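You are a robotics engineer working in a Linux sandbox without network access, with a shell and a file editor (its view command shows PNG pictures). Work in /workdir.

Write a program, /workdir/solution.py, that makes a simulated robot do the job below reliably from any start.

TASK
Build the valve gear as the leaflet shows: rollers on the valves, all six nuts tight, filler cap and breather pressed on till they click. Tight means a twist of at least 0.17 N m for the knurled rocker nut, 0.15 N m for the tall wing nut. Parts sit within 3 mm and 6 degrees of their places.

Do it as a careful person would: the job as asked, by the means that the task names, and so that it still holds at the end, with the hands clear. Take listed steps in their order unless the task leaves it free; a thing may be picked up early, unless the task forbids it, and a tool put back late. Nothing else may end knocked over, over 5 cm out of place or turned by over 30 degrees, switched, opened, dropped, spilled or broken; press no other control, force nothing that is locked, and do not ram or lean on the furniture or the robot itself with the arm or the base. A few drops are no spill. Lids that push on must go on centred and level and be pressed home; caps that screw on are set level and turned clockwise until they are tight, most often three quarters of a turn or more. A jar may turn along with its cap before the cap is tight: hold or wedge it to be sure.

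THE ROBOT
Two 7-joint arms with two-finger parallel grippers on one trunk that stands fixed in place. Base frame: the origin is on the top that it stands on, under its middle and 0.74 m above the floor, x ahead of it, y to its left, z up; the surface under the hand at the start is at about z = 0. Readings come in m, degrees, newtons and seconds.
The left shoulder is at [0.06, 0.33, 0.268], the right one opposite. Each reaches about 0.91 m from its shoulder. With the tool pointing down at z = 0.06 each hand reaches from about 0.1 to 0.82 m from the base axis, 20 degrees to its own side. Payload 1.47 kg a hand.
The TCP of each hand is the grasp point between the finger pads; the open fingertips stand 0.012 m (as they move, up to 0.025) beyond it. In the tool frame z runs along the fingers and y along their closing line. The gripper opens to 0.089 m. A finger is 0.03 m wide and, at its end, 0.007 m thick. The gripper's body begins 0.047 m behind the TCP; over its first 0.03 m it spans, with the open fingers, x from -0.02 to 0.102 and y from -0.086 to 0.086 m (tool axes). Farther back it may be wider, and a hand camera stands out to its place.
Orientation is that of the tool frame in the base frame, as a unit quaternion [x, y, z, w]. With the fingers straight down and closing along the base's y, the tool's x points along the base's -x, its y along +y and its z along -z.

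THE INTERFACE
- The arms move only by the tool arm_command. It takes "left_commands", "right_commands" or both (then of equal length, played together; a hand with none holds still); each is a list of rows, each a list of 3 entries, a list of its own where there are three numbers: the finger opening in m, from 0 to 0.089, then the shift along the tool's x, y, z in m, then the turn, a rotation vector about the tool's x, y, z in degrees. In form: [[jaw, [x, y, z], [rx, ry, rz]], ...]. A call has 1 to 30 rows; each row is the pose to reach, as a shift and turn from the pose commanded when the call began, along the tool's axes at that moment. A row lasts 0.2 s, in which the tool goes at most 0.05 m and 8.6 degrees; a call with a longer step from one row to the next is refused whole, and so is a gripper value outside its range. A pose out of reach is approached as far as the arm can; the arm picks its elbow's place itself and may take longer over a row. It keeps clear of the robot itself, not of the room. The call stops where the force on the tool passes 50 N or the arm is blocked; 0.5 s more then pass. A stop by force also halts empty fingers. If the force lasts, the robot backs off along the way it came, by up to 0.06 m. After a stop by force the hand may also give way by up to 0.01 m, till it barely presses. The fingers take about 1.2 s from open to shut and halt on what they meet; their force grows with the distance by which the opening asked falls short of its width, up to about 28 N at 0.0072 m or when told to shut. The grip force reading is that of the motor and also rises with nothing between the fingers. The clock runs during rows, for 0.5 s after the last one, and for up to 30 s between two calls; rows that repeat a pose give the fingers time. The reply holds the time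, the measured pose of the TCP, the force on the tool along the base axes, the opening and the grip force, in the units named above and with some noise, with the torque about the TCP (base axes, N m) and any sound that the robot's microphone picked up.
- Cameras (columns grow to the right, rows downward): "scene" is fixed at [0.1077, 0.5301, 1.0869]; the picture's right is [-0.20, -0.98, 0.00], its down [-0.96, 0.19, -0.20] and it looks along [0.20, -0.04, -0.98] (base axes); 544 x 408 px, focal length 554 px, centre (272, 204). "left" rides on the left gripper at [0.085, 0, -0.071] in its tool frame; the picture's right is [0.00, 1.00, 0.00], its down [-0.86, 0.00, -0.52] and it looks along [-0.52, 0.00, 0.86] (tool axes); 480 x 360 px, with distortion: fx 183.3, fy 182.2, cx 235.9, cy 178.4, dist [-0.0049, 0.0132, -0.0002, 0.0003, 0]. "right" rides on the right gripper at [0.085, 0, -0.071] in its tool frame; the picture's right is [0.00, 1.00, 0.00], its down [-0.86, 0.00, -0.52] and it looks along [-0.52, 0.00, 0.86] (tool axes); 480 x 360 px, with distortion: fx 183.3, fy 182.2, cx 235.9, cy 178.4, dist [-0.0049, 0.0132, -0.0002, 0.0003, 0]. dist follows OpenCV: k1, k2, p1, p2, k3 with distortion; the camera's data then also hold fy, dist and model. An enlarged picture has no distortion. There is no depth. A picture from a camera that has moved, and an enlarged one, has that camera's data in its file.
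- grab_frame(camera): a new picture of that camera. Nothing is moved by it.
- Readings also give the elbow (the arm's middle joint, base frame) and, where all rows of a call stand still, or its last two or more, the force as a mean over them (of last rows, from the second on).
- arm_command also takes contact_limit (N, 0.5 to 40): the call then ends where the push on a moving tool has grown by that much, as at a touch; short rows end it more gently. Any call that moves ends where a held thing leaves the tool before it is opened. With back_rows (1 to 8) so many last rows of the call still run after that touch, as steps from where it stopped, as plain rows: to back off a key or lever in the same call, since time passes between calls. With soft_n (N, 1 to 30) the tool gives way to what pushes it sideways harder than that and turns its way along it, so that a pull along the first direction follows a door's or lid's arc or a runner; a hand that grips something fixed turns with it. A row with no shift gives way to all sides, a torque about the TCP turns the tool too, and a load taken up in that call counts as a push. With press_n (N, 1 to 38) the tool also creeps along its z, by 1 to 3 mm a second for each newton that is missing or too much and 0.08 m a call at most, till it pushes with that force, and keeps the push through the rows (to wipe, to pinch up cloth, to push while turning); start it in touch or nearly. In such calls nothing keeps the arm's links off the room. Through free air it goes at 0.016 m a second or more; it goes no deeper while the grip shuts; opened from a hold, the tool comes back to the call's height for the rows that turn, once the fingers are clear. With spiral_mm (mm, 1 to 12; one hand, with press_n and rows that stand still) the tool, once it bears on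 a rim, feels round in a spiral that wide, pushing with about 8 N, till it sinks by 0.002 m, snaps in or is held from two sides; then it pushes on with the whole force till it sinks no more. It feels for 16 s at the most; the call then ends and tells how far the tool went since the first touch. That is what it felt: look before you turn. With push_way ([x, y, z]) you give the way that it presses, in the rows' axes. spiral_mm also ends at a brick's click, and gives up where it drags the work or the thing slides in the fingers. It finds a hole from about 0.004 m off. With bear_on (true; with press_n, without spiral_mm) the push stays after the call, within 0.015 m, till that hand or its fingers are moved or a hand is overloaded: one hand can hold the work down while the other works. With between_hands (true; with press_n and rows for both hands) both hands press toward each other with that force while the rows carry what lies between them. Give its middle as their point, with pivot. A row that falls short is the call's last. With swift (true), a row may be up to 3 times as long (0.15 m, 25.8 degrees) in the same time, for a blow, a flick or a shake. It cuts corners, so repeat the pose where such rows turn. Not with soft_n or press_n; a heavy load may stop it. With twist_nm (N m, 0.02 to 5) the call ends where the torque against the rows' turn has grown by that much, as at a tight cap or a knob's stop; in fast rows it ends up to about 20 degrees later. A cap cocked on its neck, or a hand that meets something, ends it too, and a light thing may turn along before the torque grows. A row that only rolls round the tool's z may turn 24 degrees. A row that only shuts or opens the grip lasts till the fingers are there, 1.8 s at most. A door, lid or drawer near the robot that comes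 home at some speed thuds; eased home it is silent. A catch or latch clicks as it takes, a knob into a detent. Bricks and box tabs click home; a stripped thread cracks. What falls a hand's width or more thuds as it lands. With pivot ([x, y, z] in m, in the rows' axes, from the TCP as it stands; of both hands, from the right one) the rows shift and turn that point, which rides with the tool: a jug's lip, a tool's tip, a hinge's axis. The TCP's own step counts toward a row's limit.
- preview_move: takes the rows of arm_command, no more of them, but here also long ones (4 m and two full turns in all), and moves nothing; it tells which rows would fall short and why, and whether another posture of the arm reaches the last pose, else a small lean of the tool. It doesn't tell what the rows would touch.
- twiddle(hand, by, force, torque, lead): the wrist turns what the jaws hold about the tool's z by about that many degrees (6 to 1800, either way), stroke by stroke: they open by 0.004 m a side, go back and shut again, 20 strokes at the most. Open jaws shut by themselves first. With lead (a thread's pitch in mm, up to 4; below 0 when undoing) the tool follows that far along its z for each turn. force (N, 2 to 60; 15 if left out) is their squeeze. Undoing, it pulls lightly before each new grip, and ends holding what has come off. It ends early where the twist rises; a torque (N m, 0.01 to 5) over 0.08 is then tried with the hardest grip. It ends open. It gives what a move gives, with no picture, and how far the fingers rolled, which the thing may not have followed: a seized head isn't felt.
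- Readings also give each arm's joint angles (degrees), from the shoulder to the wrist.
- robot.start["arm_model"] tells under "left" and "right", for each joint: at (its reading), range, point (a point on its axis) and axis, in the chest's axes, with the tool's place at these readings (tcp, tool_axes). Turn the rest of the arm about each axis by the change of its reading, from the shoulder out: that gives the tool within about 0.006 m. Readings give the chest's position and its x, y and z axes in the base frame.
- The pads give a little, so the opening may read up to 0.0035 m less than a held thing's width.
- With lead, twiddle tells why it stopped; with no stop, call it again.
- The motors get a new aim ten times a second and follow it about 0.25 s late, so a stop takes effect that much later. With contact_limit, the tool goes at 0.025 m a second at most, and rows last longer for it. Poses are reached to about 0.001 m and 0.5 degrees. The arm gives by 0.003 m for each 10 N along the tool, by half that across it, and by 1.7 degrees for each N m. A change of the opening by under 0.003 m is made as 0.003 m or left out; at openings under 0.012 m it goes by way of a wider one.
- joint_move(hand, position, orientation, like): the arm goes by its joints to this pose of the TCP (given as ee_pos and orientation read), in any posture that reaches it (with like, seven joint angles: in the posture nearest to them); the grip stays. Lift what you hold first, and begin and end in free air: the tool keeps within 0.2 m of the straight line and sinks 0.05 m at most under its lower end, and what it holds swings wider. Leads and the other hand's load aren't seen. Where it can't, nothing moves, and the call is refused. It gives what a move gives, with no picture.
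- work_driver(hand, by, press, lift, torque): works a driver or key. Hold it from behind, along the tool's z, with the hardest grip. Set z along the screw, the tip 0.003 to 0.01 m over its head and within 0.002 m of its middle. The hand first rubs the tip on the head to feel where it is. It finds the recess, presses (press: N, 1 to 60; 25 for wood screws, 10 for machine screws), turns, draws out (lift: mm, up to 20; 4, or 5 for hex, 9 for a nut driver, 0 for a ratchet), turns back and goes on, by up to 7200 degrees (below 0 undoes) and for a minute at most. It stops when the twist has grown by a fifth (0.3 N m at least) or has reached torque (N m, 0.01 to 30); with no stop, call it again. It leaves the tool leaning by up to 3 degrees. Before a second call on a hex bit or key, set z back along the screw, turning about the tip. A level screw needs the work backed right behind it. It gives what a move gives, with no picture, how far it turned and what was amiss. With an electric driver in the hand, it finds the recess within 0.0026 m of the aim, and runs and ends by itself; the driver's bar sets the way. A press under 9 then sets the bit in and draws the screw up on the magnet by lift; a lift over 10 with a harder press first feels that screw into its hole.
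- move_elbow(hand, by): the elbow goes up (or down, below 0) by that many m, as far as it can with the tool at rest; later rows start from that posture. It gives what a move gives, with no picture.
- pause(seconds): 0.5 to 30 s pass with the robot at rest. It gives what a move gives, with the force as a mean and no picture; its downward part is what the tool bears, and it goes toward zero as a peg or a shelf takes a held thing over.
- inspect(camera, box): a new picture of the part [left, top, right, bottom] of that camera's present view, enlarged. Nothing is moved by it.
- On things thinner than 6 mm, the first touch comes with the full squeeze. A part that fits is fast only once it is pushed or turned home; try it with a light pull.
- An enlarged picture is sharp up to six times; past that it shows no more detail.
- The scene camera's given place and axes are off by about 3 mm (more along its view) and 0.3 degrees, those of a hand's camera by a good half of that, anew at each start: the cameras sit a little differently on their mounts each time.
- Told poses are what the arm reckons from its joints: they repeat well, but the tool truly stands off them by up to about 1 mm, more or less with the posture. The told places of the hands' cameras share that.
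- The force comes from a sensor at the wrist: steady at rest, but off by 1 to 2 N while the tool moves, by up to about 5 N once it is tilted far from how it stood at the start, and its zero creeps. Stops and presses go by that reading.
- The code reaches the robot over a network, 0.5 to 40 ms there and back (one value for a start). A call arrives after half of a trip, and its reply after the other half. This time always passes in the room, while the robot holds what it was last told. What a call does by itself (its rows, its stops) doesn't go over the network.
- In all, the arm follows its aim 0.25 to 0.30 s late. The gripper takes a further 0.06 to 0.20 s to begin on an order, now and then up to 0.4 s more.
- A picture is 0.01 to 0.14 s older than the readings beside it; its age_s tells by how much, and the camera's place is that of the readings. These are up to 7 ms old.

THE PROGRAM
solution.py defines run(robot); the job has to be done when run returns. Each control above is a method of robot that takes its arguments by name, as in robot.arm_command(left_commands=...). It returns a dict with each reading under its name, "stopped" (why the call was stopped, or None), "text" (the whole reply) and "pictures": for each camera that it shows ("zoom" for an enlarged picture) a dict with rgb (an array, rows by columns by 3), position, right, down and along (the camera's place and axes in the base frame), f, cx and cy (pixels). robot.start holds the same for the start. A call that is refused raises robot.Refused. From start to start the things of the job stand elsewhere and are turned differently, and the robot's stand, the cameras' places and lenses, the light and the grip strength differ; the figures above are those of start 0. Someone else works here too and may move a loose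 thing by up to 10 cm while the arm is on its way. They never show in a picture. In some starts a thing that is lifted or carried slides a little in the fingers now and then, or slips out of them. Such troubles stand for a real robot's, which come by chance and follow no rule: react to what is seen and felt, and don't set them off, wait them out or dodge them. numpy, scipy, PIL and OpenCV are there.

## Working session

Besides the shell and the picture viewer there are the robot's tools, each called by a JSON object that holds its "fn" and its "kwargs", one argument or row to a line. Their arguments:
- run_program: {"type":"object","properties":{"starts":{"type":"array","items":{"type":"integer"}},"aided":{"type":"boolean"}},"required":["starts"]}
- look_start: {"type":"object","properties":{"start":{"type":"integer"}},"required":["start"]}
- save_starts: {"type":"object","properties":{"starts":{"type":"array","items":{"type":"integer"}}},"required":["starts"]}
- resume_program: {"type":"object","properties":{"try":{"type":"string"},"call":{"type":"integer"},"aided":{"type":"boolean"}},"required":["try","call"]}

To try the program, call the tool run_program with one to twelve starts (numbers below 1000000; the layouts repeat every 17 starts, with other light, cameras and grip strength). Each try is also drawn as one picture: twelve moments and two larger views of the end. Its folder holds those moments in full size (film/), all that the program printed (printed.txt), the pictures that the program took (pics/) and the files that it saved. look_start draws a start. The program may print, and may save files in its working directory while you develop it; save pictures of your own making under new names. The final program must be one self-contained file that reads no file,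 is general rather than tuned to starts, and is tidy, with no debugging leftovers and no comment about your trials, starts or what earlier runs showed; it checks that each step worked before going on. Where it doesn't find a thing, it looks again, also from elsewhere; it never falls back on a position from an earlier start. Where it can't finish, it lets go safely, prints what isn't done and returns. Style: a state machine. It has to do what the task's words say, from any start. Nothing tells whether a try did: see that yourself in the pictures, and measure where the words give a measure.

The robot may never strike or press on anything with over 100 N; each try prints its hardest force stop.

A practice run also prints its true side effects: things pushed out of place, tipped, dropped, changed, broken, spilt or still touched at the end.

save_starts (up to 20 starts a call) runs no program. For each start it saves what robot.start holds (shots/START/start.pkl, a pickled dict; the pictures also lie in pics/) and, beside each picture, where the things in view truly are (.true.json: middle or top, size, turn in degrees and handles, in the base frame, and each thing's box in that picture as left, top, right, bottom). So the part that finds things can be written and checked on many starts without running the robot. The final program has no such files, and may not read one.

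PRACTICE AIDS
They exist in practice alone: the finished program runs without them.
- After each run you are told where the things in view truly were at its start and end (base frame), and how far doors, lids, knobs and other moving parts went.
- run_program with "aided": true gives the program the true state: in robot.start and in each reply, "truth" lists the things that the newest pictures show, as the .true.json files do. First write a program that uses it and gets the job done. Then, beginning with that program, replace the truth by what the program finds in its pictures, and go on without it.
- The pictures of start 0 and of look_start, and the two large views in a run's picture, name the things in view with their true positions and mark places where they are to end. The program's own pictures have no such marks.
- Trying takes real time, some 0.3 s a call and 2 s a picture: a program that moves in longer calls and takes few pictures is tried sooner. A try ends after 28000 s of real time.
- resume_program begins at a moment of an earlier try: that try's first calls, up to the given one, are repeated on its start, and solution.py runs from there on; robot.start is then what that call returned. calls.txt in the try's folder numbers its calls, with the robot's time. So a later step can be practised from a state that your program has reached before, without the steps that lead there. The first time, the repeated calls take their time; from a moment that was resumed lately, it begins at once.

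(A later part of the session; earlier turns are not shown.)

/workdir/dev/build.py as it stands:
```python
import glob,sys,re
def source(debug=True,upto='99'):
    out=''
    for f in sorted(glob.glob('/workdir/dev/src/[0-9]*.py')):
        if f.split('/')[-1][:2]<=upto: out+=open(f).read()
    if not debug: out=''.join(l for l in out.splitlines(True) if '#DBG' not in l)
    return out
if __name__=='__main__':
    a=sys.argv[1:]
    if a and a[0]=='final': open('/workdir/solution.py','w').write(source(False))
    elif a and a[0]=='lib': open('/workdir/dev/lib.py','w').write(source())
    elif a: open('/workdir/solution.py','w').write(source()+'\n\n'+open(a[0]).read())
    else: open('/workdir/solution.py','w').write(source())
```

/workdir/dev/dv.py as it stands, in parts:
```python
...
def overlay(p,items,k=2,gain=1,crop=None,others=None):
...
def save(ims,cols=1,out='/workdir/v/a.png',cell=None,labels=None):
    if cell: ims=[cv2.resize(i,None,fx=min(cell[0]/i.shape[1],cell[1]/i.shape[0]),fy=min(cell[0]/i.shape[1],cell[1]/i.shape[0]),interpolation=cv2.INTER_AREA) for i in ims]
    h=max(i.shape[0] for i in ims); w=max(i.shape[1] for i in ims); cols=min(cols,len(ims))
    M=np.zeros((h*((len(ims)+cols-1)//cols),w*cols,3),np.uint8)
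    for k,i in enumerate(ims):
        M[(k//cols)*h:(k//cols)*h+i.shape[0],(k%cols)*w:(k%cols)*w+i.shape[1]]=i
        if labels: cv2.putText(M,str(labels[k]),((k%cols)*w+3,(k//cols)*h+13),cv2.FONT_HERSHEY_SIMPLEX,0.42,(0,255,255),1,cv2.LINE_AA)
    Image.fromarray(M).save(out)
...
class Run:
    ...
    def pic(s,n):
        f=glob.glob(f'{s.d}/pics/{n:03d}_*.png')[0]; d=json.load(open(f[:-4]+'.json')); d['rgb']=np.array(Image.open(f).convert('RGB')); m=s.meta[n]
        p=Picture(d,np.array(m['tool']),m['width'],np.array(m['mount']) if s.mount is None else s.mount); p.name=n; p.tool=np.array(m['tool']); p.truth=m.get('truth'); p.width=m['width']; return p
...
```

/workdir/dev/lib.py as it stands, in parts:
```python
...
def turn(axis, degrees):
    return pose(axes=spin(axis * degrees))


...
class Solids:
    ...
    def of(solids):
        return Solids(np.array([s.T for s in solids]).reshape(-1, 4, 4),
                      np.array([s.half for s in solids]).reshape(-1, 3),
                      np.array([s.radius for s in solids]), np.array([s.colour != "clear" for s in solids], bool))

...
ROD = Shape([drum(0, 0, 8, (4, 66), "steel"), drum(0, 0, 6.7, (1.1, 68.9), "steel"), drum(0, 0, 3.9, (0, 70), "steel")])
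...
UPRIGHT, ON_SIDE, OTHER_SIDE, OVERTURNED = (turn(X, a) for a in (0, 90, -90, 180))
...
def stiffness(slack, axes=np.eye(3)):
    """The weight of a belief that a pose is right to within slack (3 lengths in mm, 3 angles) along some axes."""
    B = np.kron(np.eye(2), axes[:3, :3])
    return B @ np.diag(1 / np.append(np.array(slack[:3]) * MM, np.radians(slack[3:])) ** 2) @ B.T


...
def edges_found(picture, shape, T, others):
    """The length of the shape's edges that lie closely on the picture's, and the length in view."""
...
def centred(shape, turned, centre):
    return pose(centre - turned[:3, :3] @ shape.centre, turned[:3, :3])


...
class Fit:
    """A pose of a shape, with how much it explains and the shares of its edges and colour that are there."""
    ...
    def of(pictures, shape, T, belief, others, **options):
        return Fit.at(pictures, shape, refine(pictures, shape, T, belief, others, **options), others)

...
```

```bash
cd /workdir; cat dv.py 2>/dev/null || cat dev/dv.py; cat py; cat dev/t6.py; cat dev/src/15_dbg.py; grep -h "^ROD\b" dev/src_031/30_tables.py; grep -A4 "^RODS" dev/src_031/30_tables.py
```

```text
import sys,json,glob,pickle,time
sys.path.insert(0,'/workdir/dev')
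import build
exec(compile(build.source(),'/workdir/dev/lib.py','exec'))
open('/workdir/dev/lib.py','w').write(build.source())
from PIL import Image
np.set_printoptions(precision=4,suppress=True,linewidth=170)
def rundir(run): return glob.glob(f'/workdir/runs/{run:03d}_*')[0]
def raw(run,n):
    f=glob.glob(f'{rundir(run)}/pics/{n:03d}_*.png')[0]
    d=json.load(open(f[:-4]+'.json')); d['rgb']=np.array(Image.open(f).convert('RGB')); return d
def load(run,n,mount=None): return Picture(raw(run,n),mount)
def overlay(p,items,k=2,gain=1,crop=None,others=None):
    im=p.rgb if gain==1 else (255*(p.rgb/255.)**(1/gain)).astype(np.uint8)
    im=cv2.resize(im,None,fx=k,fy=k,interpolation=cv2.INTER_CUBIC); allp=[]
    for j,(s,T) in enumerate(items):
        _,px,n=p.outline(s,T,others); allp.append(px)
        for u in (px+0.5)*k-0.5: cv2.circle(im,tuple(np.round(u*16).astype(int).tolist()),14,[(0,255,255),(255,0,255),(0,255,0)][j%3],-1,cv2.LINE_AA,4)
    if crop is not None and len(np.vstack(allp)):
        a=np.vstack(allp); lo=np.maximum(0,(a.min(0)-crop)*k).astype(int); hi=((a.max(0)+crop)*k).astype(int); im=im[lo[1]:hi[1],lo[0]:hi[0]]
    return im
def save(ims,cols=1,out='/workdir/v/a.png',cell=None,labels=None):
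    if cell: ims=[cv2.resize(i,None,fx=min(cell[0]/i.shape[1],cell[1]/i.shape[0]),fy=min(cell[0]/i.shape[1],cell[1]/i.shape[0]),interpolation=cv2.INTER_AREA) for i in ims]
    h=max(i.shape[0] for i in ims); w=max(i.shape[1] for i in ims); cols=min(cols,len(ims))
    M=np.zeros((h*((len(ims)+cols-1)//cols),w*cols,3),np.uint8)
    for k,i in enumerate(ims):
        M[(k//cols)*h:(k//cols)*h+i.shape[0],(k%cols)*w:(k%cols)*w+i.shape[1]]=i
        if labels: cv2.putText(M,str(labels[k]),((k%cols)*w+3,(k//cols)*h+13),cv2.FONT_HERSHEY_SIMPLEX,0.42,(0,255,255),1,cv2.LINE_AA)
    Image.fromarray(M).save(out)
def say(*a): print(*a)
TR=pickle.load(open('/workdir/dev/truth.pkl','rb'))
class Run:
    def __init__(s,name):
        s.d=f'/workdir/runs/{name}'; s.start=int(name.split('start')[-1]); s.meta={}
        for l in open(s.d+'/pictures.txt'): m=eval(l); s.meta[m['n']]=m
        s.log=open(s.d+'/log.txt').read().split('\n'); s.mount=None; s.H=shift(*TR[s.start%17]['H'],0)
        if os.path.exists(s.d+'/cal.pkl'): s.H,s.mount=pickle.load(open(s.d+'/cal.pkl','rb'))
    def pic(s,n):
        f=glob.glob(f'{s.d}/pics/{n:03d}_*.png')[0]; d=json.load(open(f[:-4]+'.json')); d['rgb']=np.array(Image.open(f).convert('RGB')); m=s.meta[n]
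        p=Picture(d,np.array(m['tool']),m['width'],np.array(m['mount']) if s.mount is None else s.mount); p.name=n; p.tool=np.array(m['tool']); p.truth=m.get('truth'); p.width=m['width']; return p
    def heads(s): return [s.pic(int(l.split()[1])) for l in s.log if l.startswith('head ')]
    def survey(s): return [s.pic(int(l.split()[1])) for l in s.log if l[:1].isdigit()]
    def closes(s,name=''):
        for l in s.log:
            if l.startswith('close') and name in l:
                c=np.array(eval('['+l.split('[')[1])); ns=eval('['+l.split('[')[2]); nm=l[6:l.index('[')-1]
                th=[x for x in s.things() if x['name']==nm and span(x['centre'],c)<0.003]
                yield nm,c,(th[0] if th else None),[s.pic(n) for n in ns]
    def things(s): return pickle.load(open(s.d+'/things.pkl','rb'))
    def bench(s):
        b=Bench([np.array([0.06,0.33,0]),np.array([0.06,-0.33,0])]); b.station=s.H; b.leaflet=shift(0.24); return b
import os
D13=[f'013_start{s}' for s in (18,19,20,21,22,23,24,25,26,28,30,33)]
DropJob=Job
def job_at(name,pick):
    from resume import states
    d=pick(states(name)); job,_=restore(d)
    for a in (job.arm,job.idle_arm):
        if not hasattr(a.chain,'wall'): a.chain.wall=job.bench.station@WALL
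    return job,d
#!/bin/bash
rm -f /workdir/v/a.png
PYTHONPATH=/workdir/dev:$PYTHONPATH exec python3 "$@"
class PlantJob(Job):
    """Lets parts go in awkward places, and stops early."""
    def __init__(self, robot):
        super().__init__(robot)
        self.rng = np.random.default_rng(int(abs(np.asarray(robot.start["pictures"]["left"]["rgb"]).astype(int).sum())))
        self.done, self.force = set(), False

    def fit(self):
        arm, n, u = self.arm, len(self.steps), self.rng.uniform
        where = {19: shift(u(0.02, 0.035), -0.13, 0.003) @ turn(Y, -14),
                 18: shift(0.070, u(-0.06, 0.06), 0.003) @ turn(X, 14),
                 16: shift(-0.066, u(-0.03, 0.06), 0.008),
                 14: shift(-0.077, u(-0.03, 0.06), 0.002) @ turn(Z, 90),
                 10: shift(0.076, u(-0.03, 0.06), 0.002)}.get(n)
        if where is not None and n not in self.done and self.part.kind is self.kind:
            self.done.add(n)
            part, G = self.part, inverse(arm.hold)
            relief = Relief(self.bench.solids(part))
            turns = ALL_ROUND if part.kind.is_round else [UPRIGHT, HALF_TURN]
            tools = np.array([self.bench.station @ where @ t @ G for t in turns])
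            points = np.hstack([gripper_points(round(arm.held_width / MM) + 8, round(arm.held_width / MM)), columns(carry(arm.hold, part.shape.cloud[::3]))])
            rises = np.maximum(0, relief.rise(tools, points, 1) + MM)
            s = next(easiest(arm, [Stance(shift(z=r) @ T, 0, r / 0.005) for T, r in zip(tools, rises) if r < 0.035], lambda s: [shift(z=0.1) @ s.T, s.T]), None)
            if s:
                arm.travel(shift(z=0.1) @ s.T, [s.T])
                arm.feel(s.T, 4, 0.005)
                say('PLANT', n, part.kind.name, show(inverse(self.bench.station) @ part.T))
                self.let_go(arm.held_width + 0.008, 0.1)
                self.lose(part)
                self.force = n < 17
                return State.SEARCH
        return super().fit()

    def plan(self):
        if self.force and self.part.kind is self.kind and span(self.part.centre[:2], self.bench.station[:2, 3]) < 0.11:
            self.force, self.stance = False, at_drag(self.arm, self.part)
            if self.stance:
                say('  forced drag', show(self.stance.T), self.stance.pull.round(3))
                return State.DRAG
        return super().plan()

    def drag(self):
        say('  from', (self.part.centre / MM).round())
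        return super().drag()

    def next_step(self):
        state = super().next_step()
        if len(self.steps) == 13:
            del self.steps[:0]
        return state if len(self.steps) > 9 else State.FINISH

    def finish(self):
        super().finish()
        if len(self.steps) > 10 and self.bench.station is not None:
            say('SKIPPED', self.kind.name)
            self.steps.pop(0)
            self.part, self.setbacks, self.searches, self.skips = None, 0, 0, getattr(self, 'skips', 0) + 1
            return State.CHOOSE if self.skips < 2 else None


PATIENCE = 14


def run(robot):
    PlantJob(robot).run()
import time as _time, os as _os, pickle as _pickle  #DBG
_T0 = _time.time()  #DBG
def say(*a): print(*a, file=open('log.txt', 'a'))  #DBG
def show(T): return f'({T[0,3]*1e3:.1f},{T[1,3]*1e3:.1f},{T[2,3]*1e3:.1f}) yaw {yaw_of(T):.1f} tilt {min(tilt_of(T), 180 - tilt_of(T)):.1f}{"v" if tilt_of(T) > 90 else ""}'  #DBG
def trace(arm, rows, options): open('trace.txt', 'a').write(f"{arm.reply['t']:.1f} {_time.time()-_T0:.0f} {arm.side[0]} n{len(rows)} {options or ''} {show(arm.T)} w{arm.width} F{arm.force.tolist()} T{arm.reply[arm.side+'_torque']} q{np.round(arm.q).astype(int).tolist()} " + ' | '.join(l[:300] for l in arm.reply['text'].split('\n') if not l.startswith(('left', 'right', 'chest', 't:'))) + '\n')  #DBG
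def note_picture(arm, p, reply):  #DBG
    p.name = int(max((f.split('_')[0] for f in _os.listdir('pics')), key=int))  #DBG
    p.truth = reply.get('truth')  #DBG
    open('pictures.txt', 'a').write(repr(dict(n=p.name, t=arm.reply['t'], tool=arm.T.round(5).tolist(), width=arm.width, mount=arm.mount.round(5).tolist(), truth=p.truth)) + '\n')  #DBG
class _Pack(_pickle.Pickler):  #DBG
    def persistent_id(s, o):  #DBG
        if isinstance(o, Kind): return ('kind', LEAFLET_ORDER.index(o))  #DBG
        if isinstance(o, State): return ('state', o.name)  #DBG
        if isinstance(o, Picture): return ('eye', o.T.tolist())  #DBG
        if o is s.robot: return ('robot', 0)  #DBG
        if o is s.shape: return ('shape', 0)  #DBG
    def reducer_override(s, o):  #DBG
        if isinstance(o, type) and o.__name__ in globals() and globals()[o.__name__] is o and o.__module__ == Kind.__module__: return eval, (o.__name__,)  #DBG
        return NotImplemented  #DBG
class _Unpack(_pickle.Unpickler):  #DBG
    def persistent_load(s, i):  #DBG
        if i[0] == 'eye': p = Picture.__new__(Picture); p.T = np.array(i[1]); return p  #DBG
        return LEAFLET_ORDER[i[1]] if i[0] == 'kind' else State[i[1]] if i[0] == 'state' else s.robot if i[0] == 'robot' else Bench(s.feet).robot  #DBG
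    def find_class(s, m, n): return (lambda name: globals()[name]) if n == 'eval' else super().find_class(m, n)  #DBG
def checkpoint(job, state):  #DBG
    import io, zlib; f = io.BytesIO(); p = _Pack(f); p.robot, p.shape = job.arm.robot, job.bench.robot  #DBG
    keep = [(a, a.reply, a.lens) for a in (job.arm, job.idle_arm)]  #DBG
    for a, r, l in keep: a.reply, a.lens = {k: v for k, v in r.items() if k not in ('pictures', 'arm_model', 'truth')}, dict(l, rgb=np.zeros((360, 480, 0), np.uint8))  #DBG
    p.dump((job, state))  #DBG
    for a, r, l in keep: a.reply, a.lens = r, l  #DBG
    _pickle.dump(dict(t=job.arm.reply['t'], state=state.name, steps=len(job.steps), feet=job.bench.feet, blob=zlib.compress(f.getvalue())), open('states.pkl', 'ab'))  #DBG
def restore(d, robot=None):  #DBG
    import io, zlib; u = _Unpack(io.BytesIO(zlib.decompress(d['blob']))); u.robot, u.feet = robot, d['feet']  #DBG
    return u.load()  #DBG
def true_of(picture, part):  #DBG
    c = [t for t in picture.truth or [] if part.kind.name.split()[-1] in t['name'].split() and ('guide' in t['name']) == ('guide' in part.kind.name) and ('nut' in t['name']) == ('nut' in part.kind.name)]  #DBG
    if not c: return ''  #DBG
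    t = min(c, key=lambda t: span(t['centre'], part.centre))  #DBG
    return f"{((np.array(t['centre']) - part.centre) / MM).round(1)} yaw {wrap(t['yaw'] + 90 - yaw_of(part.T)):.0f} tilt {t.get('tilt')}/{tilt_of(part.T):.1f}"  #DBG
ROD = Shape([drum(0, 0, 7.8, (0, 69), "steel")])
RODS = Kind("pushrod", ROD, "steel", places(25, VALVES, 14.5), 0.0355,
            [Grip((0, 0, z), 7.8, ALL_ROUND, 7) for z in (62, 7)] + [Grip((0, 0, 34.5), 69, ACROSS_Z, 3.5, 1)],
            [ON_SIDE], (10, 20), (OVERTURNED,), True,
            homes=places(36, (-281, -241, -201, -161), 4.5), slant=57, plain=0.35, plain_fallen=0.58)
GUIDES = Kind("pushrod guide", GUIDE, "cream", places(25, (-40, 40), 50), 0.034,
```

```bash
cd /workdir; for s in 87 91 94 100; do echo == $s; grep -h "examined pushrod\|third view\|impossible" runs/032_start$s/log.txt | cut -c1-170 | head -60; done
```

```text
== 87
  examined pushrod [63, 65] <(276.5,-239.3,3.6) yaw -1.3 tilt 0.2 m91 e0.67 t0.82> from (276.1,-238.3,3.9) yaw -0.1 tilt 0.1
  examined pushrod [94, 96] <(275.8,-199.2,3.8) yaw 0.6 tilt 0.1 m101 e0.69 t0.92> from (276.2,-198.3,4.0) yaw -0.1 tilt 0.1
  examined pushrod [166, 169] <(265.7,-82.1,3.7) yaw -84.3 tilt 89.9v m168 e0.42 t0.89> from (196.9,-89.0,3.9) yaw 4.3 tilt 90.0
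  third view 181 <(17.9,99.5,0.1) yaw 147.6 tilt 0.1 m256 e0.76 t0.73>
  examined pushrod [224, 226] <(280.3,-235.2,16.6) yaw 2.5 tilt 0.1 m19 e0.11 t1.00> from (276.1,-238.3,3.9) yaw -0.1 tilt 0.1
  examined pushrod [229, 231] <(280.8,-195.0,16.6) yaw -2.3 tilt 0.2 m24 e0.13 t1.00> from (276.2,-198.3,4.0) yaw -0.1 tilt 0.1
  third view 233 <(298.4,-221.5,23.0) yaw 178.0 tilt 89.7 m205 e0.31 t0.98>
  examined pushrod [251, 253] <(276.6,-159.1,4.2) yaw -1.0 tilt 0.1 m105 e0.70 t0.95> from (276.3,-158.3,4.0) yaw -0.1 tilt 0.1
  examined pushrod [276, 278] <(276.6,-119.1,4.1) yaw 0.9 tilt 0.1 m112 e0.72 t0.97> from (276.3,-118.3,4.1) yaw -0.1 tilt 0.1
  examined pushrod [302, 304] <(309.3,11.2,3.6) yaw 178.2 tilt 90.0 m252 e0.68 t0.86> from (309.1,11.1,-0.9) yaw 87.4 tilt 83.7
  third view 306 <(309.3,11.2,3.6) yaw 83.8 tilt 89.9 m369 e0.66 t0.87>
  examined pushrod guide [313, 315] <(374.7,34.4,-0.7) yaw 97.8 tilt 0.0 m481 e0.84 t0.87> from (365.8,32.1,2.8) yaw 96.2 tilt 1.8
  examined pushrod [318, 320] <(309.3,10.9,3.6) yaw 178.3 tilt 89.8 m242 e0.64 t0.88> from (309.3,11.2,3.9) yaw 88.2 tilt 89.9
  third view 322 <(309.3,10.9,3.3) yaw 80.4 tilt 89.8 m366 e0.65 t0.87>
  examined pushrod [348, 350] <(311.4,80.9,3.7) yaw -1.8 tilt 89.9v m256 e0.68 t0.87> from (309.3,10.9,3.9) yaw 88.3 tilt 89.8
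  third view 352 <(309.3,11.1,3.5) yaw 101.5 tilt 89.9 m378 e0.67 t0.87>
  examined pushrod [423, 425] <(321.9,30.9,2.2) yaw 178.3 tilt 89.7 m213 e0.54 t0.89> from (322.3,101.4,-1.0) yaw -86.8 tilt 81.6
  examined pushrod [438, 440] <(322.3,31.2,3.6) yaw -86.9 tilt 89.9v m256 e0.68 t0.87> from (323.0,102.5,4.8) yaw -92.3 tilt 88.5
  third view 442 <(324.3,101.1,3.4) yaw -32.0 tilt 90.0 m358 e0.63 t0.86>
  examined pushrod [465, 469] <(148.3,-116.6,4.3) yaw -29.2 tilt 89.9v m245 e0.68 t0.84> from (113.1,-177.9,4.0) yaw 148.0 tilt 90.0
  third view 471 <(114.3,-177.6,4.0) yaw 68.8 tilt 89.9 m354 e0.67 t0.84>
  examined pushrod [497, 499] <(100.3,-101.4,4.5) yaw 0.1 tilt 89.7v m201 e0.57 t0.80> from (100.3,-172.0,4.0) yaw -145.6 tilt 90.0v
  examined pushrod [502, 504] <(265.8,-82.3,4.3) yaw -135.5 tilt 90.0v m204 e0.52 t0.90> from (266.8,-82.0,2.7) yaw -173.4 tilt 87.8
  examined pushrod [624, 628] <(196.4,-89.6,3.8) yaw 95.9 tilt 89.9v m198 e0.48 t0.93> from (195.6,-90.4,-0.1) yaw 9.3 tilt 83.3
  examined pushrod [631, 633] <(276.7,-239.1,4.2) yaw -2.8 tilt 0.0 m16 e0.10 t1.00> from (276.1,-238.3,3.9) yaw -0.1 tilt 0.1
  examined pushrod [635, 637] <(276.7,-198.9,4.2) yaw 0.7 tilt 0.0 m13 e0.09 t1.00> from (276.2,-198.3,4.0) yaw -0.1 tilt 0.1
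  examined pushrod [639, 641] <(277.1,-158.7,4.3) yaw 0.3 tilt 0.1 m13 e0.09 t1.00> from (276.3,-158.3,4.0) yaw -0.1 tilt 0.1
  examined pushrod [643, 645] <(277.1,-118.9,4.3) yaw 1.6 tilt 0.1 m12 e0.08 t1.00> from (276.3,-118.3,4.1) yaw -0.1 tilt 0.1
  third view 647 <(232.8,-105.1,23.7) yaw 90.0 tilt 90.0v m227 e0.35 t0.97>
  examined pushrod [649, 651] <(265.3,102.6,6.4) yaw -1.5 tilt 0.0 m9 e0.12 t1.00> from (265.7,102.7,14.3) yaw -0.1 tilt 0.1
  examined pushrod [698, 700] <(196.6,-89.3,3.8) yaw 95.8 tilt 89.8v m201 e0.51 t0.90> from (266.2,-81.8,1.0) yaw -173.9 tilt 87.5
  examined pushrod [738, 740] <(276.9,-238.9,4.1) yaw 0.8 tilt 0.1 m16 e0.11 t1.00> from (276.1,-238.3,3.9) yaw -0.1 tilt 0.1
  examined pushrod [742, 744] <(276.9,-198.9,4.2) yaw -1.5 tilt 0.0 m15 e0.10 t1.00> from (276.2,-198.3,4.0) yaw -0.1 tilt 0.1
  examined pushrod [746, 748] <(277.2,-158.9,4.3) yaw -1.5 tilt 0.1 m14 e0.09 t1.00> from (276.3,-158.3,4.0) yaw -0.1 tilt 0.1
  examined pushrod [750, 752] <(276.9,-120.0,-7.5) yaw -2.5 tilt 0.0 m11 e0.09 t1.00> from (276.3,-118.3,4.1) yaw -0.1 tilt 0.1
  examined pushrod [754, 756] <(265.2,103.3,5.3) yaw -0.2 tilt 0.1 m9 e0.11 t1.00> from (265.7,102.7,14.3) yaw -0.1 tilt 0.1
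  examined pushrod [769, 771] <(266.1,-82.6,3.8) yaw -84.4 tilt 89.9v m225 e0.57 t0.90> from (268.8,-81.2,1.7) yaw -166.0 tilt 72.5
== 91
  examined pushrod [88, 90] <(325.1,110.7,4.3) yaw 3.3 tilt 0.4 m95 e0.67 t0.88> from (325.6,110.2,4.6) yaw -0.0 tilt 0.1
  examined pushrod [115, 118] <(325.8,151.1,4.1) yaw 7.1 tilt 0.2 m97 e0.62 t0.99> from (325.6,150.2,4.6) yaw -0.0 tilt 0.1
  examined pushrod [152, 154] <(324.7,191.5,5.1) yaw -3.4 tilt 0.3 m120 e0.77 t0.98> from (325.6,190.2,4.5) yaw -0.0 tilt 0.1
  examined pushrod [180, 185] <(325.0,229.7,5.7) yaw 1.8 tilt 0.1 m109 e0.73 t0.91> from (325.6,230.2,4.5) yaw -0.0 tilt 0.1
  examined pushrod [187, 191] <(248.4,266.5,4.0) yaw 76.9 tilt 89.7v m273 e0.69 t0.91> from (316.3,251.0,3.3) yaw 167.0 tilt 89.9
  third view 194 <(316.5,250.7,3.9) yaw 166.7 tilt 89.6 m386 e0.68 t0.91>
  third view 265 <(410.0,640.3,-2.1) yaw 103.1 tilt 89.4 m61 e0.64 t0.71>
  impossible knurled nut (410.0,640.3,-2.1) yaw -179.9 tilt 89.4 1.3030975917763616
  examined pushrod [318, 320] <(356.7,384.8,4.2) yaw 39.3 tilt 89.8 m266 e0.72 t0.87> from (355.3,381.5,-4.1) yaw -36.7 tilt 62.3
  third view 322 <(356.6,384.8,4.0) yaw 133.4 tilt 89.9v m365 e0.68 t0.84>
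  examined pushrod [347, 349] <(520.1,323.1,4.2) yaw -115.1 tilt 75.2v m254 e0.64 t0.93> from (459.2,358.4,4.0) yaw 90.8 tilt 90.0v
  third view 352 <(460.0,357.7,3.5) yaw 172.3 tilt 89.9v m291 e0.55 t0.82>
  examined pushrod [377, 379] <(317.0,251.3,-2.1) yaw -96.3 tilt 86.3 m268 e0.65 t0.94> from (316.5,250.7,3.9) yaw 166.8 tilt 89.6
  third view 384 <(317.3,251.2,2.5) yaw 156.8 tilt 89.9 m320 e0.55 t0.87>
  examined pushrod guide [386, 388] <(185.5,304.5,2.1) yaw 51.5 tilt 0.2 m441 e0.79 t0.84> from (185.3,303.4,-0.8) yaw 51.4 tilt 6.8
  examined pushrod [423, 428] <(315.8,253.1,15.3) yaw -94.0 tilt 79.4v m234 e0.62 t0.88> from (317.3,251.2,3.9) yaw 167.1 tilt 89.9
  third view 432 <(248.6,266.2,3.8) yaw 167.1 tilt 89.8v m275 e0.49 t0.85>
  examined pushrod [455, 457] <(319.4,250.6,-2.7) yaw -109.0 tilt 76.9 m198 e0.52 t0.94> from (317.3,252.7,3.9) yaw 168.8 tilt 89.8
  third view 499 <(230.5,363.7,36.4) yaw -69.8 tilt 86.9 m50 e0.49 t0.39>
  examined pushrod guide [501, 503] <(457.1,340.7,0.9) yaw 29.9 tilt 0.1 m462 e0.84 t0.90> from (459.9,341.2,0.0) yaw 29.9 tilt 0.0
  examined pushrod guide [505, 507] <(488.5,418.9,-0.1) yaw 145.6 tilt 0.1 m513 e0.90 t0.85> from (491.4,417.0,-0.0) yaw 145.6 tilt 5.2
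  examined pushrod [545, 547] <(248.7,267.9,5.3) yaw 72.7 tilt 84.4v m214 e0.61 t0.90> from (321.6,249.7,3.6) yaw 164.3 tilt 84.5
  third view 549 <(316.8,251.9,4.4) yaw 78.0 tilt 89.8v m255 e0.47 t0.86>
  examined pushrod [559, 561] <(317.4,251.5,10.8) yaw -109.7 tilt 86.4v m231 e0.60 t0.89> from (248.4,266.4,4.2) yaw -12.0 tilt 89.8
  third view 564 <(248.6,266.4,4.2) yaw 67.4 tilt 81.1 m270 e0.51 t0.82>
  examined pushrod [576, 578] <(316.9,252.2,13.4) yaw -109.1 tilt 83.9v m196 e0.52 t0.88> from (315.9,251.3,0.8) yaw 166.7 tilt 87.2
  examined pushrod guide [619, 624] <(230.0,374.1,32.4) yaw -170.6 tilt 74.2v m166 e0.53 t0.56> from (228.7,364.3,36.3) yaw -70.0 tilt 86.9
  third view 626 <(231.4,371.9,4.5) yaw 9.6 tilt 79.3 m293 e0.70 t0.77>
  third view 632 <(237.3,479.5,-5.0) yaw 0.4 tilt 3.5 m50 e0.56 t0.35>
  impossible pushrod guide (237.3,479.5,-5.0) yaw 0.4 tilt 3.5 1.028639013944183
  examined pushrod [666, 668] <(326.7,109.9,4.9) yaw -2.7 tilt 0.0 m12 e0.08 t1.00> from (325.6,110.2,4.6) yaw -0.0 tilt 0.1
  examined pushrod [670, 672] <(326.1,149.8,5.0) yaw -0.2 tilt 0.0 m10 e0.06 t1.00> from (325.6,150.2,4.6) yaw -0.0 tilt 0.1
  third view 674 <(347.9,119.9,25.5) yaw 174.3 tilt 89.0 m153 e0.23 t0.91>
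  examined pushrod [685, 687] <(347.9,116.9,26.5) yaw 180.0 tilt 90.0v m124 e0.24 t0.98> from (348.0,120.3,25.5) yaw 90.2 tilt 89.0
  examined pushrod [700, 704] <(248.6,266.5,4.7) yaw 76.9 tilt 89.8v m266 e0.68 t0.90> from (247.1,266.3,2.8) yaw -13.2 tilt 88.1
  third view 707 <(316.9,250.5,4.1) yaw 166.4 tilt 89.4 m329 e0.58 t0.88>
  examined pushrod [720, 724] <(317.8,250.6,5.5) yaw -103.1 tilt 89.9 m239 e0.62 t0.90> from (316.9,250.5,4.1) yaw 166.8 tilt 89.4
  third view 726 <(317.9,250.8,6.2) yaw 78.8 tilt 88.5 m356 e0.62 t0.91>
  examined pushrod [742, 744] <(335.4,252.0,10.5) yaw -93.0 tilt 85.1v m195 e0.49 t0.91> from (335.8,251.8,2.5) yaw 169.0 tilt 85.8
  third view 786 <(394.4,470.1,6.9) yaw -177.8 tilt 89.8v m191 e0.58 t0.68>
  examined pushrod [796, 798] <(394.0,470.1,7.1) yaw 90.0 tilt 89.9 m137 e0.59 t0.97> from (464.4,470.1,6.7) yaw 180.0 tilt 89.8
  third view 800 <(394.0,470.0,6.4) yaw -94.6 tilt 90.0v m231 e0.58 t0.98>
  examined pushrod guide [941, 943] <(224.3,451.0,5.1) yaw -0.0 tilt 28.2 m429 e0.83 t0.82> from (224.1,449.9,2.3) yaw 179.7 tilt 27.6
  third view 945 <(224.2,450.5,5.2) yaw -0.0 tilt 28.2 m598 e0.80 t0.76>
  examined pushrod guide [964, 968] <(217.2,454.5,-0.0) yaw -179.8 tilt 0.3 m511 e0.91 t0.89> from (214.4,457.1,7.3) yaw 1.6 tilt 3.5
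  third view 1025 <(91.3,589.8,10.5) yaw 149.8 tilt 8.3 m4205 e0.64 t0.99>
  third view 1128 <(264.6,532.0,1.6) yaw 168.8 tilt 12.5 m635 e0.63 t0.88>
  third view 1151 <(349.3,691.7,3.7) yaw -88.9 tilt 20.8 m671 e0.61 t0.92>
== 94
  examined pushrod [69, 72] <(275.7,260.3,3.6) yaw 3.7 tilt 0.2 m96 e0.67 t0.89> from (275.3,261.8,4.0) yaw -0.0 tilt 0.0
  examined pushrod [98, 101] <(275.5,300.8,3.6) yaw 0.9 tilt 0.1 m97 e0.65 t0.95> from (275.4,301.8,4.0) yaw -0.0 tilt 0.0
  examined pushrod [150, 152] <(360.7,799.8,15.6) yaw 89.9 tilt 89.8v m169 e0.40 t0.94> from (436.8,797.7,10.3) yaw 174.2 tilt 74.6
  examined pushrod [177, 179] <(276.3,341.0,4.2) yaw -3.9 tilt 0.1 m91 e0.59 t0.97> from (275.4,341.8,4.1) yaw -0.0 tilt 0.0
  examined pushrod [205, 207] <(275.6,380.8,3.8) yaw 0.7 tilt 0.1 m128 e0.69 t0.92> from (275.4,381.8,4.1) yaw -0.0 tilt 0.0
  examined pushrod [209, 211] <(201.8,417.3,3.3) yaw 90.8 tilt 90.0v m237 e0.59 t0.90> from (202.1,417.4,5.0) yaw 0.6 tilt 89.6
  third view 214 <(201.7,417.5,4.4) yaw 169.8 tilt 89.9v m347 e0.60 t0.88>
  third view 265 <(325.9,490.2,20.7) yaw 71.9 tilt 0.2v m431 e0.46 t0.84>
  examined pushrod [297, 299] <(275.5,260.9,4.2) yaw 0.6 tilt 0.0 m13 e0.08 t1.00> from (275.3,261.8,4.0) yaw -0.0 tilt 0.0
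  examined pushrod [301, 303] <(275.8,301.0,4.2) yaw -4.1 tilt 0.0 m11 e0.07 t1.00> from (275.4,301.8,4.0) yaw -0.0 tilt 0.0
  examined pushrod [305, 307] <(275.5,340.4,4.1) yaw -1.1 tilt 0.0 m9 e0.06 t1.00> from (275.4,341.8,4.1) yaw -0.0 tilt 0.0
  examined pushrod [310, 312] <(275.4,380.0,-7.3) yaw -3.8 tilt 0.1 m10 e0.09 t1.00> from (275.4,381.8,4.1) yaw -0.0 tilt 0.0
  examined pushrod [314, 318] <(264.5,562.9,6.2) yaw 3.5 tilt 0.0 m8 e0.11 t0.97> from (264.6,562.8,14.1) yaw -0.0 tilt 0.0
  examined pushrod [327, 329] <(360.6,799.5,13.9) yaw 90.1 tilt 89.4v m173 e0.39 t0.96> from (365.3,795.4,9.3) yaw 6.0 tilt 79.8
  third view 379 <(235.5,639.4,56.9) yaw 59.3 tilt 89.8 m189 e0.37 t0.89>
  examined pushrod guide [381, 384] <(333.6,320.3,13.0) yaw 7.1 tilt 81.2 m64 e0.42 t0.51> from (344.3,321.2,6.9) yaw -171.2 tilt 77.2
  examined pushrod guide [388, 390] <(401.3,518.0,-0.5) yaw 116.3 tilt 0.1 m480 e0.90 t0.97> from (401.8,517.6,-0.7) yaw 116.5 tilt 4.3
  examined pushrod guide [392, 396] <(324.1,618.5,-0.1) yaw 17.1 tilt 0.2 m484 e0.89 t0.98> from (323.9,618.8,-0.1) yaw 17.1 tilt 4.4
  examined pushrod [438, 440] <(368.2,799.6,16.5) yaw 89.7 tilt 88.9v m162 e0.38 t0.92> from (362.7,796.1,9.1) yaw 6.8 tilt 76.0
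  examined pushrod [442, 444] <(275.4,261.0,3.9) yaw 3.9 tilt 0.0 m12 e0.08 t1.00> from (275.3,261.8,4.0) yaw -0.0 tilt 0.0
  examined pushrod [446, 448] <(275.0,301.2,4.0) yaw 2.0 tilt 0.0 m11 e0.07 t1.00> from (275.4,301.8,4.0) yaw -0.0 tilt 0.0
  examined pushrod [451, 453] <(275.2,341.1,4.1) yaw -0.8 tilt 0.0 m10 e0.06 t1.00> from (275.4,341.8,4.1) yaw -0.0 tilt 0.0
  examined pushrod [455, 457] <(275.2,379.4,-8.0) yaw -7.6 tilt 0.0 m6 e0.06 t1.00> from (275.4,381.8,4.1) yaw -0.0 tilt 0.0
  examined pushrod [459, 461] <(264.4,563.0,7.2) yaw 0.4 tilt 0.0 m5 e0.10 t0.96> from (264.6,562.8,14.1) yaw -0.0 tilt 0.0
  third view 468 <(230.3,805.5,4.5) yaw -168.7 tilt 5.1 m668 e0.75 t0.80>
  examined pushrod [470, 472] <(274.9,417.8,3.3) yaw 110.3 tilt 90.0 m272 e0.69 t0.92> from (275.9,418.1,2.8) yaw -179.2 tilt 86.6
  third view 474 <(274.9,417.8,3.0) yaw 168.3 tilt 89.7 m385 e0.68 t0.91>
  examined pushrod [497, 499] <(275.3,417.7,4.0) yaw -13.3 tilt 89.9v m247 e0.64 t0.90> from (274.9,417.8,3.9) yaw -179.5 tilt 89.7
  third view 501 <(205.4,417.1,3.9) yaw -27.7 tilt 89.9 m363 e0.61 t0.92>
  examined pushrod [524, 526] <(205.4,417.0,3.9) yaw 90.4 tilt 89.8 m247 e0.65 t0.90> from (205.4,417.1,3.9) yaw 0.4 tilt 89.9
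  third view 528 <(205.3,417.0,3.6) yaw -175.7 tilt 89.6v m365 e0.61 t0.92>
  examined pushrod [579, 581] <(226.9,411.7,3.5) yaw 90.4 tilt 89.9 m250 e0.65 t0.89> from (297.9,412.3,2.6) yaw -179.9 tilt 86.1
  third view 585 <(226.8,411.7,3.4) yaw -6.3 tilt 90.0 m387 e0.66 t0.89>
  examined pushrod [587, 589] <(342.0,619.7,4.4) yaw 90.2 tilt 90.0v m16 e0.33 t0.46> from (344.3,619.5,0.6) yaw 2.5 tilt 71.0
  third view 592 <(345.3,619.6,1.9) yaw -84.1 tilt 89.7 m195 e0.60 t0.69>
  impossible pushrod (345.3,619.6,1.9) yaw -0.0 tilt 89.7 1.0508195618376766
  examined pushrod [625, 627] <(275.3,261.1,3.6) yaw -1.7 tilt 0.0 m13 e0.09 t1.00> from (275.3,261.8,4.0) yaw -0.0 tilt 0.0
  examined pushrod [629, 631] <(275.8,301.1,4.1) yaw 2.6 tilt 0.0 m9 e0.05 t1.00> from (275.4,301.8,4.0) yaw -0.0 tilt 0.0
  third view 633 <(297.3,312.8,21.9) yaw -93.8 tilt 89.7 m228 e0.45 t0.98>
  impossible pushrod (297.3,312.8,21.9) yaw -90.0 tilt 89.7 1.0783549271774462
  examined pushrod [635, 637] <(275.2,340.9,4.0) yaw -1.8 tilt 0.1 m9 e0.06 t1.00> from (275.4,341.8,4.1) yaw -0.0 tilt 0.0
  examined pushrod [639, 641] <(275.2,381.1,4.1) yaw -1.2 tilt 0.0 m10 e0.06 t1.00> from (275.4,381.8,4.1) yaw -0.0 tilt 0.0
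  examined pushrod [643, 645] <(264.5,562.4,5.6) yaw -1.7 tilt 0.0 m7 e0.10 t0.99> from (264.6,562.8,14.1) yaw -0.0 tilt 0.0
  examined pushrod [648, 650] <(360.4,799.7,14.5) yaw 90.9 tilt 88.7 m169 e0.39 t0.96> from (437.8,800.0,9.1) yaw -179.6 tilt 87.6
  examined pushrod [693, 695] <(256.7,414.2,3.7) yaw 90.2 tilt 90.0v m226 e0.58 t0.89> from (327.0,414.5,3.7) yaw 0.7 tilt 90.0v
  examined pushrod [744, 746] <(275.3,261.0,3.2) yaw 1.9 tilt 0.0 m17 e0.11 t1.00> from (275.3,261.8,4.0) yaw -0.0 tilt 0.0
  examined pushrod [749, 751] <(275.1,300.7,4.0) yaw 1.9 tilt 0.0 m10 e0.06 t1.00> from (275.4,301.8,4.0) yaw -0.0 tilt 0.0
  examined pushrod [753, 755] <(276.2,341.5,4.1) yaw -4.1 tilt 0.0 m9 e0.06 t1.00> from (275.4,341.8,4.1) yaw -0.0 tilt 0.0
  examined pushrod [757, 759] <(275.5,381.4,4.3) yaw -0.3 tilt 0.0 m11 e0.08 t1.00> from (275.4,381.8,4.1) yaw -0.0 tilt 0.0
  examined pushrod [761, 763] <(264.1,562.5,7.9) yaw 3.1 tilt 0.0 m10 e0.11 t1.00> from (264.6,562.8,14.1) yaw -0.0 tilt 0.0
  third view 769 <(449.9,617.4,8.6) yaw 87.7 tilt 89.8 m103 e0.42 t0.65>
  examined pushrod [776, 778] <(449.8,617.9,8.2) yaw -179.9 tilt 89.9 m207 e0.57 t0.94> from (449.9,617.4,8.6) yaw 89.9 tilt 89.8
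  examined pushrod [797, 799] <(326.8,414.4,4.2) yaw -89.7 tilt 90.0 m243 e0.62 t0.89> from (325.9,414.0,2.8) yaw 178.6 tilt 87.2
  third view 801 <(326.8,414.4,4.1) yaw -38.0 tilt 89.9v m375 e0.65 t0.88>
  examined pushrod [823, 825] <(334.3,562.3,3.1) yaw 90.3 tilt 89.9 m244 e0.65 t0.85> from (334.3,562.5,4.0) yaw -67.5 tilt 90.0
  third view 828 <(334.2,562.3,3.1) yaw 5.0 tilt 89.8 m348 e0.64 t0.84>
  examined pushrod [846, 848] <(334.0,563.2,3.8) yaw 89.8 tilt 89.9v m249 e0.65 t0.87> from (334.4,563.0,4.0) yaw 0.0 tilt 90.0
  third view 850 <(404.0,563.0,3.6) yaw -40.4 tilt 89.9v m368 e0.65 t0.86>
  examined pushrod [869, 871] <(334.6,563.3,4.1) yaw -25.0 tilt 89.9 m243 e0.64 t0.87> from (334.7,563.3,4.0) yaw 93.1 tilt 90.0v
  third view 873 <(334.6,563.3,3.6) yaw -7.3 tilt 89.7 m346 e0.63 t0.85>
== 100
  examined pushrod [71, 73] <(326.4,210.8,4.1) yaw -8.3 tilt 0.2 m101 e0.70 t0.87> from (327.0,211.8,3.9) yaw 0.2 tilt 0.1
  examined pushrod [102, 104] <(325.7,250.8,4.3) yaw -15.0 tilt 0.2 m96 e0.64 t0.95> from (326.9,251.8,4.0) yaw 0.2 tilt 0.1
  examined pushrod [140, 144] <(326.2,290.5,4.5) yaw 9.2 tilt 0.1 m121 e0.77 t0.95> from (326.8,291.8,4.0) yaw 0.2 tilt 0.1
  examined pushrod [169, 171] <(325.8,330.6,4.2) yaw 7.9 tilt 0.2 m105 e0.72 t0.89> from (326.6,331.8,4.0) yaw 0.2 tilt 0.1
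  examined pushrod [194, 196] <(403.0,507.1,3.9) yaw -136.1 tilt 90.0v m253 e0.66 t0.87> from (403.3,507.4,3.9) yaw 133.8 tilt 89.3
  third view 199 <(354.3,557.6,3.5) yaw -46.1 tilt 89.8 m375 e0.66 t0.87>
  examined pushrod [229, 231] <(184.5,771.5,2.9) yaw -90.4 tilt 89.8v m262 e0.69 t0.85> from (114.9,772.2,4.0) yaw 118.5 tilt 90.0v
  third view 234 <(114.7,772.1,3.5) yaw 48.5 tilt 89.9 m356 e0.64 t0.85>
  examined pushrod [257, 260] <(312.7,367.6,2.7) yaw -92.2 tilt 89.9v m275 e0.69 t0.91> from (312.8,367.6,3.4) yaw 177.5 tilt 89.9
  third view 265 <(242.7,370.3,3.1) yaw -17.3 tilt 89.8 m405 e0.67 t0.92>
  examined pushrod [309, 311] <(335.1,364.4,3.7) yaw -91.5 tilt 89.9v m243 e0.62 t0.92> from (337.6,364.5,0.4) yaw 179.5 tilt 76.6
  third view 314 <(265.3,366.1,3.6) yaw 88.5 tilt 89.9 m374 e0.65 t0.90>
  examined pushrod guide [316, 320] <(187.8,387.7,-0.5) yaw 30.6 tilt 0.0 m514 e0.93 t0.98> from (189.0,386.7,1.6) yaw 30.7 tilt 0.3
  examined pushrod [357, 359] <(265.2,366.3,3.5) yaw 88.6 tilt 90.0 m269 e0.69 t0.91> from (265.3,366.1,3.9) yaw -1.5 tilt 89.9
  third view 362 <(265.2,366.2,3.8) yaw -134.7 tilt 90.0v m381 e0.65 t0.92>
  examined pushrod [389, 391] <(265.2,366.6,3.3) yaw 88.5 tilt 89.9 m270 e0.69 t0.92> from (335.2,364.4,3.9) yaw 178.6 tilt 90.0
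  third view 393 <(265.3,366.3,4.1) yaw -163.9 tilt 90.0v m339 e0.58 t0.91>
  examined pushrod [400, 402] <(335.0,364.7,3.7) yaw -91.4 tilt 89.9v m267 e0.70 t0.89> from (335.3,364.7,4.0) yaw 178.7 tilt 90.0
  third view 404 <(265.1,366.4,3.8) yaw -25.7 tilt 89.9 m385 e0.66 t0.92>
  examined pushrod [419, 421] <(268.5,366.4,4.2) yaw 88.5 tilt 89.9 m262 e0.68 t0.91> from (268.2,366.1,2.2) yaw -2.3 tilt 87.4
  third view 425 <(268.5,366.3,3.9) yaw 36.1 tilt 90.0 m386 e0.67 t0.90>
  examined pushrod [432, 434] <(338.8,364.7,3.6) yaw -91.5 tilt 89.9v m261 e0.68 t0.90> from (268.5,366.3,3.9) yaw -1.5 tilt 90.0
  third view 436 <(268.9,366.3,3.8) yaw -53.3 tilt 90.0 m371 e0.63 t0.91>
  examined pushrod [476, 478] <(268.8,366.1,3.8) yaw 88.4 tilt 90.0v m262 e0.65 t0.94> from (268.9,366.3,3.9) yaw -1.5 tilt 90.0
  third view 480 <(338.8,364.3,4.6) yaw -2.0 tilt 89.8v m386 e0.66 t0.90>
  examined pushrod [503, 505] <(268.8,366.5,3.8) yaw 88.5 tilt 89.8 m259 e0.66 t0.91> from (268.8,366.2,4.3) yaw -1.5 tilt 89.8
  third view 507 <(268.8,366.4,4.0) yaw -20.1 tilt 89.9 m398 e0.67 t0.92>
  examined pushrod [571, 573] <(504.9,570.5,5.0) yaw -89.8 tilt 89.9 m140 e0.62 t0.60> from (503.5,569.7,8.4) yaw 0.3 tilt 90.0v
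  third view 576 <(505.0,570.4,4.9) yaw 90.1 tilt 90.0 m246 e0.61 t0.68>
  impossible pushrod (505.0,570.4,4.9) yaw -179.9 tilt 90.0 1.0628732760239672
  examined pushrod [578, 580] <(325.4,210.9,-7.7) yaw 4.6 tilt 0.0 m10 e0.08 t1.00> from (327.0,211.8,3.9) yaw 0.2 tilt 0.1
  examined pushrod [582, 584] <(325.9,251.3,4.0) yaw 4.4 tilt 0.0 m11 e0.07 t1.00> from (326.9,251.8,4.0) yaw 0.2 tilt 0.1
  examined pushrod [586, 588] <(326.1,290.7,3.9) yaw 0.3 tilt 0.0 m10 e0.07 t1.00> from (326.8,291.8,4.0) yaw 0.2 tilt 0.1
  examined pushrod [590, 592] <(326.0,330.8,3.7) yaw -3.3 tilt 0.0 m13 e0.09 t1.00> from (326.6,331.8,4.0) yaw 0.2 tilt 0.1
  examined pushrod [594, 597] <(315.0,552.1,5.3) yaw 1.5 tilt 0.1 m7 e0.12 t0.95> from (315.0,552.7,14.2) yaw 0.2 tilt 0.1
  examined pushrod [599, 601] <(340.1,367.0,12.1) yaw -93.1 tilt 88.7v m168 e0.55 t0.73> from (339.3,364.0,-4.6) yaw 178.4 tilt 46.2
  third view 605 <(268.6,366.3,3.8) yaw 21.8 tilt 89.9 m387 e0.67 t0.91>
  examined pushrod [628, 630] <(338.4,364.7,3.5) yaw -91.4 tilt 89.9 m262 e0.68 t0.91> from (268.6,366.3,3.9) yaw -1.5 tilt 89.9
  third view 632 <(338.7,364.5,3.2) yaw 161.4 tilt 89.9 m376 e0.66 t0.90>
  examined pushrod [655, 657] <(338.5,364.6,3.7) yaw -91.5 tilt 89.9v m258 e0.66 t0.92> from (338.7,364.5,3.9) yaw 178.6 tilt 89.9
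  third view 659 <(268.6,366.3,3.3) yaw 134.1 tilt 90.0v m362 e0.63 t0.90>
  examined pushrod guide [683, 685] <(479.5,503.9,0.1) yaw 19.7 tilt 0.2 m526 e0.94 t0.91> from (479.6,504.5,-0.5) yaw 19.7 tilt 0.1
  examined pushrod guide [719, 722] <(149.9,772.3,0.2) yaw 90.7 tilt 0.1 m496 e0.92 t0.92> from (150.1,772.1,0.0) yaw 60.1 tilt 0.0
  examined pushrod guide [744, 746] <(223.5,511.1,3.6) yaw 0.5 tilt 27.1 m510 e0.92 t0.84> from (220.1,511.2,3.8) yaw 0.9 tilt 10.7
  third view 748 <(223.5,511.0,3.4) yaw 0.5 tilt 27.4 m754 e0.92 t0.81>
  examined pushrod guide [767, 769] <(217.2,512.2,0.2) yaw 0.6 tilt 0.4 m475 e0.85 t0.85> from (219.1,511.8,-0.3) yaw 0.5 tilt 9.2
  third view 933 <(277.9,749.2,5.3) yaw -34.2 tilt 7.2 m658 e0.72 t0.78>
```

```bash
cd /workdir; cat > /tmp/v1.py <<'E'
from dv import *
r=Run('032_start94')
ims=[]
for ns,c,yaw in (((846,848,850),(0.369,0.563,0.004),0),((470,472,474),(0.240,0.4175,0.004),0)):
    ps=[r.pic(n) for n in ns]
    T=centred(ROD,turn(Z,90+yaw)@ON_SIDE,np.array(c))
    f=Fit.of(ps,ROD,T,stiffness((5,5,5,12,12,12)),None)
    print(f)
    for p in ps:
        ims.append(overlay(p,[(ROD,f.T)],2,1.5,25))
        print(p.rgb.shape, edges_found(p,ROD,f.T,None))
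save(ims,3,cell=(600,500))
E
./py /tmp/v1.py
```

```text
<(334.0,563.1,3.5) yaw 89.8 tilt 89.9 m369 e0.66 t0.86>
(358, 480, 3) (np.float64(0.12791925347163063), np.float64(0.20067095434435095))
(358, 480, 3) (np.float64(0.11904783884744162), np.float64(0.17944517048215952))
(358, 480, 3) (np.float64(0.12223371745254512), np.float64(0.18284351560933126))
<(204.9,417.2,3.4) yaw 90.3 tilt 89.6v m386 e0.69 t0.91>
(358, 480, 3) (np.float64(0.12039053593787011), np.float64(0.18182282784973297))
(358, 480, 3) (np.float64(0.13050174158032307), np.float64(0.17788455876554699))
(358, 480, 3) (np.float64(0.11552090583211772), np.float64(0.17429972676443872))
```

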